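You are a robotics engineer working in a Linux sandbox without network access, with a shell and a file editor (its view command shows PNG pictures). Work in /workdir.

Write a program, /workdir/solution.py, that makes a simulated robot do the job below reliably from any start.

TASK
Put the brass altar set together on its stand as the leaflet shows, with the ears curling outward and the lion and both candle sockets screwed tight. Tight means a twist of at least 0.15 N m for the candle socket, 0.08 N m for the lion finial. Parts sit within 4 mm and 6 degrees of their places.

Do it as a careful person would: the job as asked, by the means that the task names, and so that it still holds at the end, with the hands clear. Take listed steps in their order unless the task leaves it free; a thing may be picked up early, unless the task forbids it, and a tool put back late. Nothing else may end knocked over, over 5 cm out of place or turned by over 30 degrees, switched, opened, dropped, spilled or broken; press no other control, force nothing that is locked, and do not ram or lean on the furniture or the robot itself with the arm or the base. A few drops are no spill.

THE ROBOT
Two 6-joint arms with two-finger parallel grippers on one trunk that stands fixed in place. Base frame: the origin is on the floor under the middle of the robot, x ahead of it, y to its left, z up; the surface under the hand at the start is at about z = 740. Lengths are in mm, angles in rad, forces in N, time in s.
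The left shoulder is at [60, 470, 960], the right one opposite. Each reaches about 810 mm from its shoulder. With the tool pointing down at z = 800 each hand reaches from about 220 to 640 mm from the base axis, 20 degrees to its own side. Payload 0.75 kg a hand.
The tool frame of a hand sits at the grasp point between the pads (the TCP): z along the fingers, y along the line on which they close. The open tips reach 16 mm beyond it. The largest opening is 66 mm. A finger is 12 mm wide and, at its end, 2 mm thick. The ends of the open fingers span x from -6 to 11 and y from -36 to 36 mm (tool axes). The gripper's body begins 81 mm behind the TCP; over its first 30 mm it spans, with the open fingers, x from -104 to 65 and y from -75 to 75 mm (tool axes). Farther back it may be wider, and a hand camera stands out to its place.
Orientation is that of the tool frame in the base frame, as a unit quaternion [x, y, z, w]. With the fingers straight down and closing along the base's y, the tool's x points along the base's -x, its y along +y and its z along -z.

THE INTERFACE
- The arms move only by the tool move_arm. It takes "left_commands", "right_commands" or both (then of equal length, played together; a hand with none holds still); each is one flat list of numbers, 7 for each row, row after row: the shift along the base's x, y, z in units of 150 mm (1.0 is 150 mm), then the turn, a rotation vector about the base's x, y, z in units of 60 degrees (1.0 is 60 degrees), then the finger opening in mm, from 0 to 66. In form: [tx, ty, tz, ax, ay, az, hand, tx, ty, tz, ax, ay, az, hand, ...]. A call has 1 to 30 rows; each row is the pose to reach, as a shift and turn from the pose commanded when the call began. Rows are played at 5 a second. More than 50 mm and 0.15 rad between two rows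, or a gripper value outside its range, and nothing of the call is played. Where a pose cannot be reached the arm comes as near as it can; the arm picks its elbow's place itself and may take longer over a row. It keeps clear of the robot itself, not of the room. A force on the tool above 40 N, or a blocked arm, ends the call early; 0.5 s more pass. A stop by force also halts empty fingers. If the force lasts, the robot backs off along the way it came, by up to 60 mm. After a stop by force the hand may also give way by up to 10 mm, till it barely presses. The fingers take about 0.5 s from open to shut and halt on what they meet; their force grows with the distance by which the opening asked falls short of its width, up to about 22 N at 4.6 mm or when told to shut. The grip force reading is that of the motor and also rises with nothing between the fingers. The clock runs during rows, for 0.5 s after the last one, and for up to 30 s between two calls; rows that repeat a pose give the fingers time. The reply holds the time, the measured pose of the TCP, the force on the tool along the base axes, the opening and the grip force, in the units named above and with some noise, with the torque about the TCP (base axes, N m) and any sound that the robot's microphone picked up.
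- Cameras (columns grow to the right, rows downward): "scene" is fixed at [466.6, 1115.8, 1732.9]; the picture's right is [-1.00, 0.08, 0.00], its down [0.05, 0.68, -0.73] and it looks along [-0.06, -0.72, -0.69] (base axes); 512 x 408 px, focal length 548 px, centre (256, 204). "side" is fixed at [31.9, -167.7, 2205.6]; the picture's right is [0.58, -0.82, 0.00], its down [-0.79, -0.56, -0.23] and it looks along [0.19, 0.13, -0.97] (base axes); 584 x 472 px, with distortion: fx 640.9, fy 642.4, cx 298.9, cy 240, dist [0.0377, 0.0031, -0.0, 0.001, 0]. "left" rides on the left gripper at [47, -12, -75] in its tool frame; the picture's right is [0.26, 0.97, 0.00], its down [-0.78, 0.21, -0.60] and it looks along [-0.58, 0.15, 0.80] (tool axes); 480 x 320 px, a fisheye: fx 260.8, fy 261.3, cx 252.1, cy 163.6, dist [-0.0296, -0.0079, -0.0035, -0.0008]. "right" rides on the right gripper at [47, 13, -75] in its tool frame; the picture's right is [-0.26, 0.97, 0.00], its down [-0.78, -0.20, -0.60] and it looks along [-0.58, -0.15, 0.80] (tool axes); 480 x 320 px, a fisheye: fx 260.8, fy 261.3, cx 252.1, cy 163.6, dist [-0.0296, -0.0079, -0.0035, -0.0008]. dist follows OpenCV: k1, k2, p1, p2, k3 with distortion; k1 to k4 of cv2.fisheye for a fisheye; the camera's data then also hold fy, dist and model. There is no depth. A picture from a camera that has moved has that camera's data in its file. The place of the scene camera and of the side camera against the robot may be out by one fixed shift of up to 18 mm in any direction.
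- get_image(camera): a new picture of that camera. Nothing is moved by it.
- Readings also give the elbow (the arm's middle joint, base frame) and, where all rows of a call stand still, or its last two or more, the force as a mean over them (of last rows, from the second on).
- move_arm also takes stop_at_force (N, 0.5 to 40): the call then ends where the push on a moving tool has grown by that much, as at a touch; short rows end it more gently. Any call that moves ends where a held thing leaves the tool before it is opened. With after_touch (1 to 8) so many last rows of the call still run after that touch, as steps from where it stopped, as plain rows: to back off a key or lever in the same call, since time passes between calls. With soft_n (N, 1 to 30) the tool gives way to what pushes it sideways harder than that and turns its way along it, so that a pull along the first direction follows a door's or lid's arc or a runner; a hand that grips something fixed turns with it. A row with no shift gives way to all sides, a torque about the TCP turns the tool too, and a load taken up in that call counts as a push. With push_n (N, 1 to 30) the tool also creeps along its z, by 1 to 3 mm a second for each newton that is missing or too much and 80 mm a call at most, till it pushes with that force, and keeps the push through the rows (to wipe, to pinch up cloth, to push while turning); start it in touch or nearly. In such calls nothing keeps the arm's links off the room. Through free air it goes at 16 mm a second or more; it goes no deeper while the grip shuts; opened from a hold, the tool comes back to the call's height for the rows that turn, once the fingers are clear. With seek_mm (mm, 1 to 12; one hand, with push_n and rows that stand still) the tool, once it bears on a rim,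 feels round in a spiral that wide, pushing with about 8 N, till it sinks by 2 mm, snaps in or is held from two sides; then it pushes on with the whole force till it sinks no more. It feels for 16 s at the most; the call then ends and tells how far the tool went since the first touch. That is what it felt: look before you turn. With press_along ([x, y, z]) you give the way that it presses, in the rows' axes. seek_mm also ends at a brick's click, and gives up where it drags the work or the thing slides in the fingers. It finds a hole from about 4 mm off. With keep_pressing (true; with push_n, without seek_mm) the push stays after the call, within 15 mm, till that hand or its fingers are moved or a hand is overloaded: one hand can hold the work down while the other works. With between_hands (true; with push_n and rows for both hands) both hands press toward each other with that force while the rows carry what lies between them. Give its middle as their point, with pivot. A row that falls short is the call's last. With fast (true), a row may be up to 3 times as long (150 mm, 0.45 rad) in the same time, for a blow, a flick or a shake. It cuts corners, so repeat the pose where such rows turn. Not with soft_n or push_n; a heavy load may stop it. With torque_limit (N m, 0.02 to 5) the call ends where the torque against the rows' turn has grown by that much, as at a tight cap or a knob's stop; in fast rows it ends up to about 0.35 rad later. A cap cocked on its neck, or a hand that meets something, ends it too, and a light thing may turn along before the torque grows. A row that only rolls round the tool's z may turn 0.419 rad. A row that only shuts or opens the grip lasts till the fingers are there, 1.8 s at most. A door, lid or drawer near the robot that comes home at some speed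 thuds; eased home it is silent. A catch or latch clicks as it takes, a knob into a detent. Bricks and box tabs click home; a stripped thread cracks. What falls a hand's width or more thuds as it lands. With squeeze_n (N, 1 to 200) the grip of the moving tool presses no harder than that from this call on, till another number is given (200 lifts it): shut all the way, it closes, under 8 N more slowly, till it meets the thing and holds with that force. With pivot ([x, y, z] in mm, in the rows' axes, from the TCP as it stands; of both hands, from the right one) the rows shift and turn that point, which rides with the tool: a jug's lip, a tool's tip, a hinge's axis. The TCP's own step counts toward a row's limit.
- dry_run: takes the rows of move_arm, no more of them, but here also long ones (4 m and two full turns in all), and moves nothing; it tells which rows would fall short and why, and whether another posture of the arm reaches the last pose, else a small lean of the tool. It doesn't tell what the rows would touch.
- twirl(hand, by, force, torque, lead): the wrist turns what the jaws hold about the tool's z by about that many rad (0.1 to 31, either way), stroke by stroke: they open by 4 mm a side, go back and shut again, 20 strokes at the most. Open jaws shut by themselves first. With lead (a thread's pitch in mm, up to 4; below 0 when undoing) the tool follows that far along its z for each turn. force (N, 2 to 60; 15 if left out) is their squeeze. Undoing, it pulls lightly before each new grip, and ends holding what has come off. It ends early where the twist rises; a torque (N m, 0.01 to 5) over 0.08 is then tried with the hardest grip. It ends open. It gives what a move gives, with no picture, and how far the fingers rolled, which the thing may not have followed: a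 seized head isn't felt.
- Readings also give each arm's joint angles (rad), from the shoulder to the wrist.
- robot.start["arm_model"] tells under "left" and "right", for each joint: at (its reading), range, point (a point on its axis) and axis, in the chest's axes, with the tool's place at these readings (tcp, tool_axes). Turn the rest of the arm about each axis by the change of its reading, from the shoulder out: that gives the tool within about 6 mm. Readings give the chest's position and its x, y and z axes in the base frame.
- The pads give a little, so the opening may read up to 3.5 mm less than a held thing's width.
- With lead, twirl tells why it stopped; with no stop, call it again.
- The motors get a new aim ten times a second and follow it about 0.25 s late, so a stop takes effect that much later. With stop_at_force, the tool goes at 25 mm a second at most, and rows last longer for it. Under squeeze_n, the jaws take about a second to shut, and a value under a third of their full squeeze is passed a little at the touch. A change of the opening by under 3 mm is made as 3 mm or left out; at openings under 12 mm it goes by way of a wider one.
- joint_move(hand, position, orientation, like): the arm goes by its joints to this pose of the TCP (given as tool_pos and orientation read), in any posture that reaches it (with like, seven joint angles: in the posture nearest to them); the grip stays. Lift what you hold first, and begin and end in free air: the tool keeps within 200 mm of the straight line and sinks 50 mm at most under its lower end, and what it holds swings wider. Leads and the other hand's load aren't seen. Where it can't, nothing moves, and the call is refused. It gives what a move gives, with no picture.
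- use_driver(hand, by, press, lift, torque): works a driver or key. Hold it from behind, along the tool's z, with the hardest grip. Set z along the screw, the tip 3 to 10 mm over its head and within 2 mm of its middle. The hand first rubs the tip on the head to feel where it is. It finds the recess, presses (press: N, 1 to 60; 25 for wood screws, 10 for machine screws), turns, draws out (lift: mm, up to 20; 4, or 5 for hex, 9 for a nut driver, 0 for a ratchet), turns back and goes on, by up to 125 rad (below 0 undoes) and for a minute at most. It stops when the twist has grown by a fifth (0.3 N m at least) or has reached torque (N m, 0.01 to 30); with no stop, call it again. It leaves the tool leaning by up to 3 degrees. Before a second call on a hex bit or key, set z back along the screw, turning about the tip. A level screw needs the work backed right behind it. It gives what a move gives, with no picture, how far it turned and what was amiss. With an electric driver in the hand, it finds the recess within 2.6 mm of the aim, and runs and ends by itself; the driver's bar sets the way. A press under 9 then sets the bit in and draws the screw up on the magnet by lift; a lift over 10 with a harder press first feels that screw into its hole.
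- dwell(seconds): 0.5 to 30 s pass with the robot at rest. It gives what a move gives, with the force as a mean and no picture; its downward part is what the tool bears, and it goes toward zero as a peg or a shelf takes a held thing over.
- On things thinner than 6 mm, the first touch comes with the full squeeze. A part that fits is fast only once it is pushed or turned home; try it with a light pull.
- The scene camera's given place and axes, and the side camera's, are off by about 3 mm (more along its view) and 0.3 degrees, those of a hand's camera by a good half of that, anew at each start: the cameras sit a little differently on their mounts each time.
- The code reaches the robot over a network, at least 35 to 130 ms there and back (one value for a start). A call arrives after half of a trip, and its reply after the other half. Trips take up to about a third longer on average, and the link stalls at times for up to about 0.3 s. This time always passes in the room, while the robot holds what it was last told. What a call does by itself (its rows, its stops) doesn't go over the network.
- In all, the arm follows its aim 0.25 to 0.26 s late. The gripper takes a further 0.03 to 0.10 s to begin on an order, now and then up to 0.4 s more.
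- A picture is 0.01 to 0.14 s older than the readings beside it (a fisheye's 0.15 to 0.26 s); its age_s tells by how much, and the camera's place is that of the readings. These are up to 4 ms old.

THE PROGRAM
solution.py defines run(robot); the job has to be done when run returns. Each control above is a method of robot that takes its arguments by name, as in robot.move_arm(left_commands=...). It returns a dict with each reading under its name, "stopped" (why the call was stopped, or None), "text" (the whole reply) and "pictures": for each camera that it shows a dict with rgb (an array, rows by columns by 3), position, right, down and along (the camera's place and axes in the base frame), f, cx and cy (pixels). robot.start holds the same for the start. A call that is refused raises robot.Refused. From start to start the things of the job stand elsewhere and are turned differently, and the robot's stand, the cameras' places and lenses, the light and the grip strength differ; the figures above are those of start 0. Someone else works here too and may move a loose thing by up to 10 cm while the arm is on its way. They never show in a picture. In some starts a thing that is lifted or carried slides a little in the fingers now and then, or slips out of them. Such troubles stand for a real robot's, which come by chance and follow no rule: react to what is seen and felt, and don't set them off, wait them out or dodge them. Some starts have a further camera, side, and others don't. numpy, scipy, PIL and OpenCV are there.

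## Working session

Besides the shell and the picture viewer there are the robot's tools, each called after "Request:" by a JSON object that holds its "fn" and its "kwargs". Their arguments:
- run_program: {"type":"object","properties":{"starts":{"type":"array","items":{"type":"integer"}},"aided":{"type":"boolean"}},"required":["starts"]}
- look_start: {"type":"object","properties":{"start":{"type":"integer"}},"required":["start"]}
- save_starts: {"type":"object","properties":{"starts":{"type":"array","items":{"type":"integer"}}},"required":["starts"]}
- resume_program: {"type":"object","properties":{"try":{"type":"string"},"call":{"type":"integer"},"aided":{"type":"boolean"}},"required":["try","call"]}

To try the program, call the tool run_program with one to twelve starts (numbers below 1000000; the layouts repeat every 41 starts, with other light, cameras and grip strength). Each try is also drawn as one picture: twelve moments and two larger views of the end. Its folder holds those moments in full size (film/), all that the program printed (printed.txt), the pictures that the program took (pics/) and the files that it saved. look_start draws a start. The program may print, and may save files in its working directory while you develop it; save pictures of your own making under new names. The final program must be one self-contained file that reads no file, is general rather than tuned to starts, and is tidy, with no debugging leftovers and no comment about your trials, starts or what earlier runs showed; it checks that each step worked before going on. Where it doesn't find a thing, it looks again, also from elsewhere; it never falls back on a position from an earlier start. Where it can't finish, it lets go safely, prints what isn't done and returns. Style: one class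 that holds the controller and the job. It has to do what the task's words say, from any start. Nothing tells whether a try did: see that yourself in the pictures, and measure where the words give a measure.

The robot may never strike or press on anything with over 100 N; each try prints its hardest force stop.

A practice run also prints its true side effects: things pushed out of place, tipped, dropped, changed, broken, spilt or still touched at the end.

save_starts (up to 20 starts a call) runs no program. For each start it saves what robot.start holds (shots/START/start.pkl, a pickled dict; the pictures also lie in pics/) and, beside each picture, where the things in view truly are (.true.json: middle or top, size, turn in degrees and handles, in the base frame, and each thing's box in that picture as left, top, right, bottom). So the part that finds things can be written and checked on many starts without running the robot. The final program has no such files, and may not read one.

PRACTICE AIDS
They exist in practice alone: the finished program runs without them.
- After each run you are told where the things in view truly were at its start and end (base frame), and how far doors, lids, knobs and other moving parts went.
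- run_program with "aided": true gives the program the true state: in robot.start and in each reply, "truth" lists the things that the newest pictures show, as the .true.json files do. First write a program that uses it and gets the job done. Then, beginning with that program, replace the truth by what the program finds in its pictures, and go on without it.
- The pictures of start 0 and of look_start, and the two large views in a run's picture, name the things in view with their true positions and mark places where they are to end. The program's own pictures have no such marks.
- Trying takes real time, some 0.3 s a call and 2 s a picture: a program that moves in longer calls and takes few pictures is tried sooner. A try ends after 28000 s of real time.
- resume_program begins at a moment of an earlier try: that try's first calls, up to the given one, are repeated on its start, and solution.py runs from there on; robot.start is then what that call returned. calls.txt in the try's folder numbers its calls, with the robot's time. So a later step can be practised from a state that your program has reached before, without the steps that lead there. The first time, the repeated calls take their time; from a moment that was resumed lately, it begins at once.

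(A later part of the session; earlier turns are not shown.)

```bash
cd /workdir; ls; wc -l src/*
```

```text
build
build.py
dev
old
pics
runs
shots
snap
solution.py
src
start0
v
   244 src/a_geom.py
   162 src/b_see.py
   141 src/c_arm.py
   169 src/d_parts.py
   540 src/e_job.py
   357 src/f_plan.py
   570 src/g_work.py
  2183 total
```

```bash
cd /workdir; cat src/g_work.py
```

```text
    # ------------------------------------------------------------ looking

    def survey(self):
        """Pictures of the whole table from both hands."""
        cams = []
        for arm, other in (self.arms, self.arms[::-1]):
            self.swing(other, [REST * MIRROR[other.hand]], opening=66)
            for q in SURVEY * MIRROR[arm.hand]:
                self.swing(arm, [q], opening=66)
                cams.append(self.picture(arm))
        return cams

    def study(self, cams):
        if not self.find_stand(cams):
            raise RuntimeError("the stand isn't to be seen")
        self.search(cams)
        self.reabsorb(cams)
        self.search(cams)
        self.search(cams, split=True)
        self.map_room([self.pose_camera(cam) for cam in cams])

    def follow(self, cams, thing, reach):
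        """Fits a thing to the last of these pictures. Where they bear it out clearly better after a shift within a
        reach, it is taken to have shifted. Notes how well they bear it out."""
        before, frame, start = self.belief(), PADS if thing.holder else pose(thing.T[:3, 3]), thing.T
        self.loosen([thing], 0.02 * SLIDE * bool(thing.holder) if reach is None else 0.07 * reach, frame)
        self.absorb(cams[-1], [thing])
        stay = thing.proof = self.borne_out(cams, thing)
        if reach is None or stay > (0.9 if thing.holder else 0.55):
            return
        best = self.belief()
        self.believe(before)
        carrier, shape = self.tool(thing.holder) if thing.holder else np.eye(4), thing.form.mesh
        views = [self.pose_camera(cam, thing) for cam in cams]
        poses = [best_pose(views, shape, carrier @ start, carrier @ frame, reach, self.rng, 5)[0]]
        poses += [raised(carrier @ start, share * reach[5]) for share in (-1.4, -0.9, -0.45, 0.5, 1.1) if reach[5] > 2]
        if thing.holder:
            poses += [carrier @ about(frame, pose(turn=(0, side * reach[1], 0))) @ start for side in (-0.5, 0.5)]
        for T in poses:
            self.believe(before)
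            self.put(thing, inverse(carrier) @ T, np.minimum(0.2 * reach, spread(3, 1.5)), thing.holder, frame)
            for cam in cams:
                self.absorb(cam, [thing])
            proof = self.borne_out(cams, thing)
            if proof > max(stay + 0.1 + 0.13 / len(cams), thing.proof, 0.25):
                thing.proof, best = proof, self.belief()
        self.believe(best)
        if thing.proof > stay: self.say("shifted", thing.kind, round(stay, 2), round(thing.proof, 2), twist_of(inverse(frame) @ thing.T @ inverse(start) @ frame) / spread(1, 1))  # dev

    def look(self, arm, thing=None, reach=None, also=()):
        """Takes a picture and learns from it; a thing may be sought in it within a reach. A loose thing that several
        pictures in a row don't show has been moved."""
        cam = self.picture(arm)
        self.absorb(cam, [other for other in self.things if other is not thing])
        if thing:
            self.follow([*also, cam], thing, reach)
        for other in self.things:
            if not (other is thing or other.lost or other.holder or other.seat or other.fit is None):
                other.missed = (other.missed + 1) * (other.fit < 0.15 and self.borne_out([cam], other) < 0.1)
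                if other.missed > 2:
                    self.lose(other)
                    if other is self.stand:
                        raise RuntimeError("the stand has been moved")
        return cam

    def lose(self, thing):
        """Notes that a thing isn't where it was. The rack and what stands in it are lost together."""
        self.say("lost", thing.kind, thing.T[:3, 3])  # dev
        rack = self.rack
        racked = [rack] + [other for other in self.things[2:] if not (other.lost or other.holder or rack.lost)
                           and (abs(carry(inverse(rack.T), other.T[:3, 3])) < (100, 20, 12)).all()]
        for other in racked if any(thing is other for other in racked) else [thing]:
            other.lost = True
        self.unseat(thing)

    def seek(self, thing):
        """Looks for a lost thing round the place where it was last, then all over the table, and then closely at
        whatever shows its colour."""
        cams, free = [], [arm for arm in self.arms if not arm.held]

        def seen_near(x, y):
            spot, lines = np.array([x, y, TABLE_Z + 20]), []
            for arm in sorted(free, key=lambda arm: length(SHOULDER[arm.hand][:3, 3] - spot)):
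                self.park(self.other(arm))
                for steep in (1.0, 0.75, 0.75):
                    q = self.viewpoint(arm, [spot], lines[-2:], steep, 260.0)
                    if q is not None:
                        self.travel(arm, q, 66)
                        cams.append(self.look(arm))
                        lines.append(unit((spot - cams[-1].T[:3, 3]) * [1, 1, 0]))
                if self.found(cams, thing):
                    return True
            return False

        if thing.T[0, 3] and seen_near(*thing.T[:2, 3]):
            return
        for arm in free[::-1]:
            self.park(self.other(arm))
            for q in SURVEY * MIRROR[arm.hand]:
                if self.route(arm, q, 66)[0] > -8:
                    self.travel(arm, q, 66)
                    cams.append(self.look(arm))
            if self.found(cams, thing):
                return
        blobs = self.blobs([self.pose_camera(cam) for cam in cams], (thing.form.stuff,), 7, False)
        if not any(seen_near(*blob.middle) for blob in sorted(blobs, key=lambda blob: -len(blob.cells))[:4]):
            raise RuntimeError(f"the {thing.kind} isn't to be seen")

    def found(self, cams, thing):
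        for split in (False, True):
            if cams and thing.lost:
                self.search(cams, split)
        if not thing.lost: self.say("found", thing.kind, thing.T[:3, 3], "lean", round(lean_of(thing.T) / DEG))  # dev
        return not thing.lost

    # ------------------------------------------------------------ taking and placing

    def move(self, arm, *goals, **options):
        """A straight move that has to get there."""
        stopped = self.line(arm, *goals, **options)
        if stopped or length(self.tool(arm)[:3, 3] - goals[-1][:3, 3]) > 9:
            raise RuntimeError(f"the {arm.hand} hand was stopped short")

    def settle(self, arm, target, within, tries=3):
        """Brings the tool to a pose, as closely as its readings tell."""
        for _ in range(tries):
            miss = twist_of(inverse(target) @ self.tool(arm))
            if length(miss[3:]) < within and length(miss[:3]) < 1.2 * within * DEG:
                break
            self.move(arm, target, speed=12.0)

    def leave(self, arm):
        """Takes a hand out of the narrow place that it is in."""
        steps, arm.way_out = arm.way_out, []
        goals = list(itertools.accumulate(steps, lambda T, step: raised(T, *step), initial=self.tool(arm)))[1:]
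        if goals:
            self.line(arm, *goals, speed=10.0)

    def reach_for(self, arm, thing, grasp, width, up):
        """Brings the open fingers round a thing, to the tool pose grasp in its frame, and looks at it on the way."""
        reach = spread((0, 0, 15 * (thing.form.turns < 3)), (12, 12, 0))
        reach = SLIDE if thing.holder else 0.3 * reach if thing.seat else reach
        known, back = self.where(thing), 35 if up else 45
        self.travel(arm, self.joints(arm, raised(known @ grasp, up, back)), opening_for(width))
        self.look(arm, thing, reach)
        self.say("near", thing.kind, round(thing.proof, 2), thing.fit and round(thing.fit, 2), "moved", twist_of(inverse(known) @ self.where(thing)) / spread(1, 1))  # dev
        if not thing.holder and thing.fit is not None and thing.proof + 0.5 * thing.fit < 0.35:
            self.lose(thing)
            raise RuntimeError(f"the {thing.kind} is no longer where it was")
        self.settle(arm, raised(self.where(thing) @ grasp, up, back), 2.5)
        arm.way_out = [(up, back)]
        self.move(arm, self.where(thing) @ grasp, speed=10.0)
        self.look(arm, thing, 0.4 * reach)
        self.say("at", round(thing.proof, 2), "off", twist_of(inverse(self.where(thing) @ grasp) @ self.tool(arm)) / spread(1, 1))  # dev
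        self.settle(arm, self.where(thing) @ grasp, 1.0, 2)

    def shut(self, arm, thing, hold, slack=6.0):
        """Shuts the fingers on a thing, which may turn out thinner than its hold by some slack."""
        before = self.tool(arm)  # dev
        self.fingers(arm, 0)
        self.say("gap", arm.gap, "of", hold.width, "moved", twist_of(inverse(before) @ self.tool(arm))[3:])  # dev
        if not max(hold.width - slack, 0.4 * hold.width) < arm.gap < hold.width + 6.5:
            raise RuntimeError(f"the fingers missed the {thing.kind}")

    def take_over(self, arm, thing, hold):
        """Notes that a thing now rides in the fingers, which have centred it."""
        T = inverse(self.tool(arm)) @ self.where(thing)
        T = at(y=-carry(T, hold.point)[1]) @ T
        self.put(thing, T, spread((1.0, 1.5, 2.0), (0.8, 0.3, 0.6)), arm, pose(carry(T, hold.point)))
        arm.held, arm.hold, arm.misses = thing, hold, 0

    def unseat(self, thing):
        if thing.seat:
            thing.seat.thing, thing.seat.done, thing.seat = None, False, None

    def pick(self, arm, thing, hold):
        costs, places = self.pick_costs(arm, thing)
        index = next(k for k, option in enumerate(thing.form.holds) if option is hold)
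        grasp = inverse(thing.T) @ places[costs[index].argmin()] @ hold.T
        self.park(self.other(arm))
        self.shunned.append((thing, arm, hold))
        self.reach_for(arm, thing, grasp, hold.width, 35)
        self.shut(arm, thing, hold)
        self.take_over(arm, thing, hold)
        seat = thing.seat
        self.unseat(thing)
        arm.way_out = [((seat.rise if seat else 15) + 20, 0)]
        if seat and seat.snug:
            return self.release(arm, seat)
        self.leave(arm)
        self.look(arm, thing, SLIDE)
        self.say("held", round(thing.proof, 2), "in hand", twist_of(grasp @ thing.T) / spread(1, 1), "gap", arm.gap)  # dev
        self.shunned.pop()

    def slide(self, arm, thing, hold, turn, place):
        """Drags a thing to another place on the table, with most of its weight on the hand."""
        self.park(self.other(arm))
        self.shunned.append((thing, arm, hold))
        self.reach_for(arm, thing, turn @ hold.T, hold.width, 35)
        self.shut(arm, thing, hold, 25.0 if lean_of(thing.T) > 0.1 else 6.0)
        start, grasp = self.tool(arm), inverse(thing.T) @ self.tool(arm)
        arm.press = -6.0 * thing.form.kg
        self.line(arm, raised(start, 2), raised(place @ grasp, 2), speed=8.0, learn=False)
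        self.say("slid", twist_of(inverse(place) @ self.tool(arm) @ inverse(grasp)) / spread(1, 1), "F", arm.force, "gap", arm.gap)  # dev
        arm.press, end = 0.0, self.tool(arm)
        self.line(arm, raised(end, start[2, 3] - end[2, 3] - 1), speed=5.0, learn=False)
        self.fingers(arm, opening_for(hold.width))
        T, known = self.tool(arm) @ inverse(grasp), thing.T
        self.set_down(thing, at(*T[:2, 3], known[2, 3], yaw_of(T @ inverse(known))) @ pose(-known[:3, 3]) @ known, 4.0)
        self.leave(arm)
        self.look(arm, thing, spread((0, 0, 20), (15, 15, 0)))
        self.say("dragged", round(thing.proof, 2), twist_of(inverse(place) @ thing.T) / spread(1, 1))  # dev
        self.shunned.pop()

    def hand_over(self, arm, T, hold):
        """Holds a thing out at a pose, where the other hand takes it."""
        thing, taker = arm.held, self.other(arm)
        self.park(taker)
        self.travel(arm, self.joints(arm, T @ inverse(thing.T)))
        self.look(arm, thing, SLIDE)
        self.settle(arm, T @ inverse(thing.T), 3.0)
        self.reach_for(taker, thing, hold.T, hold.width, 0)
        self.shut(taker, thing, hold)
        taker.way_out, arm.way_out, arm.held = [], [(0, 45)], None
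        self.take_over(taker, thing, hold)
        self.fingers(arm, opening_for(arm.hold.width))
        self.look(arm, thing, SLIDE)
        self.leave(arm)
        self.look(taker, thing, SLIDE)
        self.say("taken", round(thing.proof, 2), "in hand", twist_of(hold.T @ thing.T) / spread(1, 1), "gap", taker.gap)  # dev

    def offset(self, thing, seat):
        """Where a thing's foot is against its seat, along the base's axes."""
        return self.where(thing)[:3, 3] - self.goal(seat)[:3, 3]

    def over(self, seat, thing, height):
        """The tool pose that has the held thing at a height over its seat."""
        return raised(self.goal(seat) @ seat.turn @ inverse(thing.T), height)

    def align(self, arm, seat, lines):
        """Brings the held thing just over its seat's mouth, while the other hand watches from the side, across
        the lines of sight that have been used."""
        thing, viewer = arm.held, self.other(arm)
        self.look(arm, thing, SLIDE)
        self.settle(arm, self.over(seat, thing, seat.rise + 7), 1.5, 2)
        own = self.look(arm, thing)
        foot = self.where(thing)[:3, 3]
        points = [foot + 4 * UP, foot - 11 * UP, carry(self.where(thing), thing.form.mesh.middle)]
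        lines += [] if lines else [unit(foot - own.T[:3, 3])]
        q = self.viewpoint(viewer, points, lines[-2:], 0.3) if seat.base else None
        if q is not None:
            self.travel(viewer, q, 66)
            before, proof = self.offset(thing, seat), thing.proof  # dev
            cam = self.look(viewer, thing, SLIDE, [own])
            lines.append(unit(foot - cam.T[:3, 3]))
            self.say("view", round(proof, 2), round(thing.proof, 2), length(foot - cam.T[:3, 3]).round(), "cos", (lines[-1] @ lines[0]).round(2), "changed", self.offset(thing, seat) - before)  # dev
        for attempt in range(6):
            self.move(arm, *(self.over(seat, thing, seat.rise + gap) for gap in (10, 3)), speed=5.0, rest=3)
            self.look(arm if q is None or attempt % 2 else viewer, thing)
            self.say("hover", self.offset(thing, seat) - seat.rise * UP, "lean", (lean_of(self.where(thing)) / DEG).round(1))  # dev
            miss, tilt = length(self.offset(thing, seat)[:2]), lean_of(inverse(self.goal(seat)) @ self.where(thing))
            if miss < seat.play * (1 + 0.1 * attempt) and tilt < (1.3 + 0.2 * attempt) * DEG:
                break

    def lower(self, arm, seat, height, speed):
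        """Aims the held thing at a height over its seat, and returns the height that it is seen at."""
        thing = arm.held
        self.line(arm, self.over(seat, thing, height), speed=speed, learn=False)
        self.jog(seat)
        self.look(arm, thing, SLIDE)
        self.say("lowered", "off", self.offset(thing, seat), "lean", round(lean_of(self.where(thing)) / DEG, 1), "press", arm.press, "F", arm.force, "proof", round(thing.proof, 2))  # dev
        return self.offset(thing, seat)[2]

    def place(self, arm, seat):
< truncated lines 275-311 >
....press_home(arm, seat)
        self.let_go(arm, seat)
        arm.way_out = [(35, 35)]
        self.leave(arm)
        self.look(arm, thing, spread(6, 6))
        self.say("left", "off", twist_of(inverse(self.goal(seat) @ seat.turn) @ self.where(thing)) / spread(1, 1), "proof", round(thing.proof, 2))  # dev
        arm.way_out = [(seat.rise - 30, 0)] * (seat.rise > 30)
        self.leave(arm)
        if seat.base:
            seat.done = self.sits(seat, arm) and not thing.form.thread

    def put_aside(self, arm):
        """Lets go of a thing just over a free spot of the table, in the lowest attitude that the hand can manage."""
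        thing, count = arm.held, 3000
        spots = self.rng.choice(self.spare_places(thing, 40)[:, :3, 3], count)
        poses = pose(spots, Rotation.from_quat(self.rng.normal(size=(count, 4))).as_rotvec())
        poses = raised(poses, TABLE_Z + 4 - carry(poses, thing.form.balls[:, :3])[..., 2].min(1))
        costs = self.grip_costs(arm, thing, poses[None], [self.grip_on(thing)], 15, keep=400)[0, 0]
        if costs.min() == np.inf:
            raise RuntimeError(f"there is no place for the {thing.kind}")
        self.place(arm, spot_at(poses[np.argmin(costs + 0.1 * carry(poses, thing.form.mesh.middle)[:, 2])]))
        self.lose(thing)

    def let_go(self, arm, seat):
        """Opens the fingers. A thing that is in its seat comes to rest there, within its play."""
        thing, T, doubt = arm.held, self.where(arm.held), spread(2, 1.5)
        if seat.base:
            offset = self.offset(thing, seat)
            shift = np.r_[offset[:2] / max(1, length(offset[:2]) / 1.5), max(offset[2], 0) if seat.snug else seat.rest]
            T = at(*self.goal(seat)[:3, 3] + shift, yaw_of(T))
            tilt = 1.5 if thing.kind in ("ear", "candle") else 0.2
            doubt = spread((tilt, tilt, 1.5 * (thing.form.turns < 3)), (0.9, 0.9, 0.4 + seat.snug))
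            thing.seat, seat.thing, seat.turned = seat, thing, 0.0
        arm.held = None
        self.put(thing, T, doubt, frame=pose(T[:3, 3]))
        self.jog(seat)
        self.fingers(arm, opening_for(arm.hold.width))

    def jog(self, seat):
        """Allows that the things under a seat have been pushed about in their play, together and singly."""
        bases = self.bases_of(seat)
        for base in bases:
            self.loosen([base], spread((0.03, 0.03, 0.2 * (base.form.turns < 3)), (0.2, 0.2, 0.03)))
        stack = sorted((base for base in bases if base.kind != "stand"), key=lambda base: base.T[2, 3])
        if stack:
            self.loosen(stack, spread((0.15, 0.15, 0.6 * (stack[0].form.turns < 3)), (0.5, 0.5, 0.03)))

    def sits(self, seat, arm):
        """Whether a part is seen to sit in its seat. In doubt, a hand looks at it from elsewhere."""
        thing, lines = seat.thing, []
        for _ in range(3):
            offset, upright = self.offset(thing, seat), lean_of(thing.T) < 5 * DEG
            if thing.proof > 0.2 and upright and length(offset[:2]) < 3.5 and offset[2] < seat.rest + 3:
                return True
            top = carry(thing.T, thing.form.mesh.V.max(0) * UP)
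            q = self.viewpoint(arm, [top], lines, 0.5) if len(lines) < 2 else None
            if q is not None:
                self.travel(arm, q, 66)
                lines.append(unit(top - self.look(arm, thing, spread(6, 6)).T[:3, 3]))
                self.say("checked", thing.kind, round(thing.proof, 2), self.offset(thing, seat), round(lean_of(thing.T) / DEG, 1))  # dev
        if thing.proof < 0.2:
            self.lose(thing)
        return False

    # ------------------------------------------------------------ screwing

    def turn(self, arm, axis, angle, speed, **options):
        """Turns the tool clockwise about an upright axis. Returns why it stopped and how far it turned."""
        start = self.tool(arm)
        way = self.joints(arm, about(axis, at(yaw=-np.linspace(0, angle, 60))) @ start)
        stopped = self.play(arm, self.paced(arm, np.unwrap(way, axis=0), speed), learn=False, **options)
        return stopped, (20 * DEG - yaw_of(self.tool(arm) @ inverse(start))) % (2 * np.pi) - 20 * DEG

    def stroke(self, arm, thing, span, drags, late, steps, need):
        """Turns a gripped part by up to an angle while pressing on it. Late on its thread it goes in small steps, so
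        many at first and whenever the twist rises. Drags collects the wrist's twists while the part runs freely.
        Returns the angle, and whether the part took the twist that is needed."""
        thread, axis, start = thing.form.thread, pose(thing.T[:3, 3]), self.tool(arm)[2, 3]
        turned, twists, borne, firm = 0.0, [], [0.0, 0.0], False
        press = thread.press[0] + 3 * bool(steps)
        while span - turned > 3 * DEG and not firm:
            arm.press = min(press + 2 * sum(twist > 0.08 for twist in twists), thread.press[1])
            if steps:
                stopped, angle = self.turn(arm, axis, 3.5 * DEG, 12.0, rest=1)
            else:
                stopped, angle = self.turn(arm, axis, min(span - turned, 180 * DEG), 38.0, rest=1,
                                           torque_limit=0.07 if late else 0.2)
            along = -self.tool(arm)[:3, 2]
            turned += angle
            twists.append((arm.torque @ along - np.median(drags)) / along[2])
            borne.append(min(twists[-1], thread.purchase * (arm.force[2] + 8)))
            firm = twists[-1] > 0.45 or np.mean(borne[-3:]) > need
            self.say("turned", round(turned / DEG), "twist", round(twists[-1], 2), "F", arm.force[2], "gap", arm.gap, "z", round(self.tool(arm)[2, 3] - axis[2, 3], 1))  # dev
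            if (stopped and "torque" not in stopped or arm.gap < thread.holds[0].width - 5
                    or self.tool(arm)[2, 3] < start - 9):
                break
            if not stopped and not steps and not late:
                drags.append(arm.torque @ along)
            steps = 3 if stopped or twists[-1] > 0.07 else max(steps - 1, 0)
        arm.press = 0.0
        self.play(arm, arm.q[None], learn=False, rest=1)
        return turned, firm

    def on_thread(self, seat):
        """Whether a part stands on its thread and, if it has been turned for a while, has gone down it."""
        if not (seat.thing and seat.thing.form.thread):
            return False
        offset = self.offset(seat.thing, seat)
        return length(offset[:2]) < 8 if offset[2] < seat.rest - 1 else length(offset[:2]) < 3.5 and seat.turned < 3

    def screw(self, seat):
        """Screws the part that stands on its thread down, stroke by stroke, until it takes a firm twist, and does so
        again with a new grip. Past the thread's end a whole candlestick turns along, which limits the twist."""
        thing, thread = seat.thing, seat.thing.form.thread
        arm, hold, yaws = self.best_stroke(seat)
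        self.say("screw", arm.hand, "pitch", np.round(lean_of(hold.T @ DOWN) / DEG), "span", round((yaws[0] - yaws[-1]) / DEG))  # dev
        self.park(self.other(arm))
        drags, firm, last, reach = [0.1], 0, None, spread((0, 0, 25 * (thing.form.turns < 3)), (2, 2, 2))
        limit = max(seat.turned, thread.turns) + 2
        while firm < 2:
            if seat.turned > limit or not self.on_thread(seat):
                raise RuntimeError(f"the {thing.kind} doesn't get tight")
            first = 0
            if thread.flats is not None:
                off = abs(wrap(yaws[:-6, None] - yaw_of(thing.T) - thread.flats, np.pi)).min(1)
                first = np.argmin(np.maximum(off, 8 * DEG) + 0.12 * (yaws[0] - yaws[:-6]))
            poses = pose(thing.T[:3, 3]) @ at(yaw=yaws) @ hold.T
            if last is not None:
                way = self.joints(arm, poses[first:max(last, first) + 1][::-1])
                self.swing(arm, way, 42.0)
                self.look(arm, thing, reach)
                self.say("stroke", "off", self.offset(thing, seat), "yaw", round(yaw_of(thing.T) / DEG), "total", round(seat.turned * 360), "proof", round(thing.proof, 2))  # dev
                self.settle(arm, pose(thing.T[:3, 3]) @ at(yaw=yaws[first]) @ hold.T, 1.2, 2)
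            else:
                self.reach_for(arm, thing, inverse(thing.T) @ poses[first], hold.width + 2, 35)
            self.shut(arm, thing, hold)
            height, beyond = self.offset(thing, seat)[2], seat.turned - thread.turns
            angle, took = self.stroke(arm, thing, yaws[first] - yaws[-1], drags, height < 1.7,
                                      5 * (firm > 0 or beyond > 0), np.interp(beyond, (0.1, 0.6), thread.firm))
            firm = firm * (angle < 50 * DEG or beyond > 0.1) + took
            self.fingers(arm, opening_for(hold.width + 2), 2)
            seat.turned += max(angle, 20 * DEG) / (2 * np.pi)
            last = min(first + int(angle / (5 * DEG)), len(yaws) - 1)
            thing.T = thing.T @ at(z=-min(angle / (2 * np.pi), max(height, 0)), yaw=-angle * (thing.form.turns < 3))
            self.loosen([thing], spread((0.2, 0.2, 8 * (thing.form.turns < 3)), (0.5, 0.5, 0.25)))
            self.jog(seat)
        self.leave(arm)
        self.look(arm, thing, reach)
        self.say("tight", "total", round(seat.turned * 360), "off", self.offset(thing, seat), "yaw", round(yaw_of(thing.T) / DEG))  # dev
        seat.done = self.sits(seat, arm) and self.offset(thing, seat)[2] < 2

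    # ------------------------------------------------------------ the job

    def next_leg(self, seats):
        """A thing for one of these seats, which are for one kind of part, and its first leg."""
        things = [thing for thing in self.all_of(seats[0].kind) if not (thing.seat and thing.seat.done or thing.lost)]
        legs = [[self.plan(thing, seat, relay=False) for seat in seats] for thing in things]
        pairings = [list(zip(range(len(things)), order)) for order in itertools.permutations(range(len(seats)))]
        pairs = min(pairings, key=lambda pairs: sum(min(legs[t][s].cost, 12) for t, s in pairs))
        t, s = min(pairs, key=lambda pair: (not things[pair[0]].holder, not things[pair[0]].seat,
                                            legs[pair[0]][pair[1]].cost))
        return things[t], self.plan(things[t], seats[s]) if legs[t][s].cost > RELAY_COST + 1.5 else legs[t][s]

    def carry_out(self, thing, leg):
        """Takes a thing along a leg of its way, unless it sits so in the fingers that the leg needs a new plan."""
        if leg.cost == np.inf and thing.holder:
            return self.put_aside(thing.holder)
        if leg.cost == np.inf:
            raise RuntimeError(f"no hand can bring the {thing.kind} to its place")
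        self.say("leg", thing.kind, leg.arm.hand, "cost", round(leg.cost, 2), "pitch", np.round(lean_of(leg.hold.T @ DOWN) / DEG), "width", leg.hold.width, "swap" if hasattr(leg, "swap") else "slide" if hasattr(leg, "slide") else "relay" if leg.seat.base is None else "")  # dev
        if hasattr(leg, "slide"):
            return self.slide(leg.arm, thing, leg.hold, *leg.slide)
        picked = not thing.holder
        if picked:
            self.pick(leg.arm, thing, leg.hold)
        if not thing.holder:
            return
        if hasattr(leg, "swap"):
            self.hand_over(leg.arm, *leg.swap)
        elif not picked or self.seat_costs(leg.arm, thing, leg.seat, [self.grip_on(thing)]).min() < leg.cost + 2:
            self.place(leg.arm, leg.seat)

    def hemmed_in(self):
        """A loose thing that the parts before it would put out of reach, and its leg to a better place."""
        for thing in self.things[2:]:
            if not (thing.lost or thing.seat or thing.kind == "ear"):
                last = max(k for k, seat in enumerate(self.seats) if seat.kind == thing.kind)
                ghosts = [entry for seat in self.seats[:last] if not seat.thing
                          for entry in placed(KINDS[seat.kind].solids, self.goal(seat))]
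                with self.supposing(ghosts):
                    later = min((self.pick_costs(arm, thing)[0].min(1) + [hold.cost for hold in thing.form.holds]).min()
                                for arm in self.arms)
                leg = self.plan(thing, None, ghosts=ghosts) if later > 4.5 and ghosts else None
                if leg and leg.cost < later + RELAY_COST:
                    return thing, leg
        return None

    def step(self):
        """Does the next piece of the job."""
        if self.room is None:
            return self.study(self.survey())
        kind = next(seat.kind for seat in self.seats if not seat.done)
        seats = [seat for seat in self.seats if seat.kind == kind and not seat.done]
        held = next((arm.held for arm in self.arms if arm.held), None)
        needed = {seat.kind for seat in self.seats if not seat.done}
        lost = [thing for thing in self.things if thing.lost and thing.kind in needed]
        loose = [seat for seat in seats if self.on_thread(seat)]
        self.mark(kind)  # dev
        if self.stand.lost:
            self.seek(self.stand)
        elif held:
            self.carry_out(*(self.next_leg(seats) if held.kind == kind else (held, self.plan(held, None))))
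        elif lost:
            self.seek(lost[0])
        elif loose:
            self.screw(loose[0])
        else:
            self.carry_out(*(kind in ("burner", "foot") and self.hemmed_in() or self.next_leg(seats)))

    def recover(self):
        """Brings the hands out of where something went wrong."""
        for arm in self.arms:
            arm.press = 0.0
            if not arm.held and arm.opening < 1:
                self.fingers(arm, opening_for(max(arm.gap, arm.hold.width if arm.hold else 0)))
            self.leave(arm)

    def attempt(self, action):
        """Gets the hands free and does something. Returns whether that went well."""
        try:
            self.recover()
            action()
            return True
        except (RuntimeError, self.robot.Refused) as mishap:
            print(f"Setback: {mishap}.")
            self.say("SETBACK", mishap)  # dev
            return False

    def stand_back(self):
        """Sets down what is still held and takes both hands away."""
        for arm in self.arms:
            while arm.held:
                self.carry_out(arm.held, self.plan(arm.held, None))
        for arm in self.arms:
            self.park(arm)

    def work(self):
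        most, tries = 0, 0
        while tries < TRIES and not all(seat.done for seat in self.seats):
            self.attempt(self.step)
            done = sum(seat.done for seat in self.seats)
            most, tries = max(most, done), (tries + 1) * (done <= most)
        if self.room is not None:
            any(self.attempt(self.stand_back) for _ in range(3))
        undone = [seat.kind for seat in self.seats if not seat.done]
        print("Not done: " + ", ".join(undone) + "." if undone else "The altar set is together.")


def run(robot):
    AltarJob(robot).work()
```

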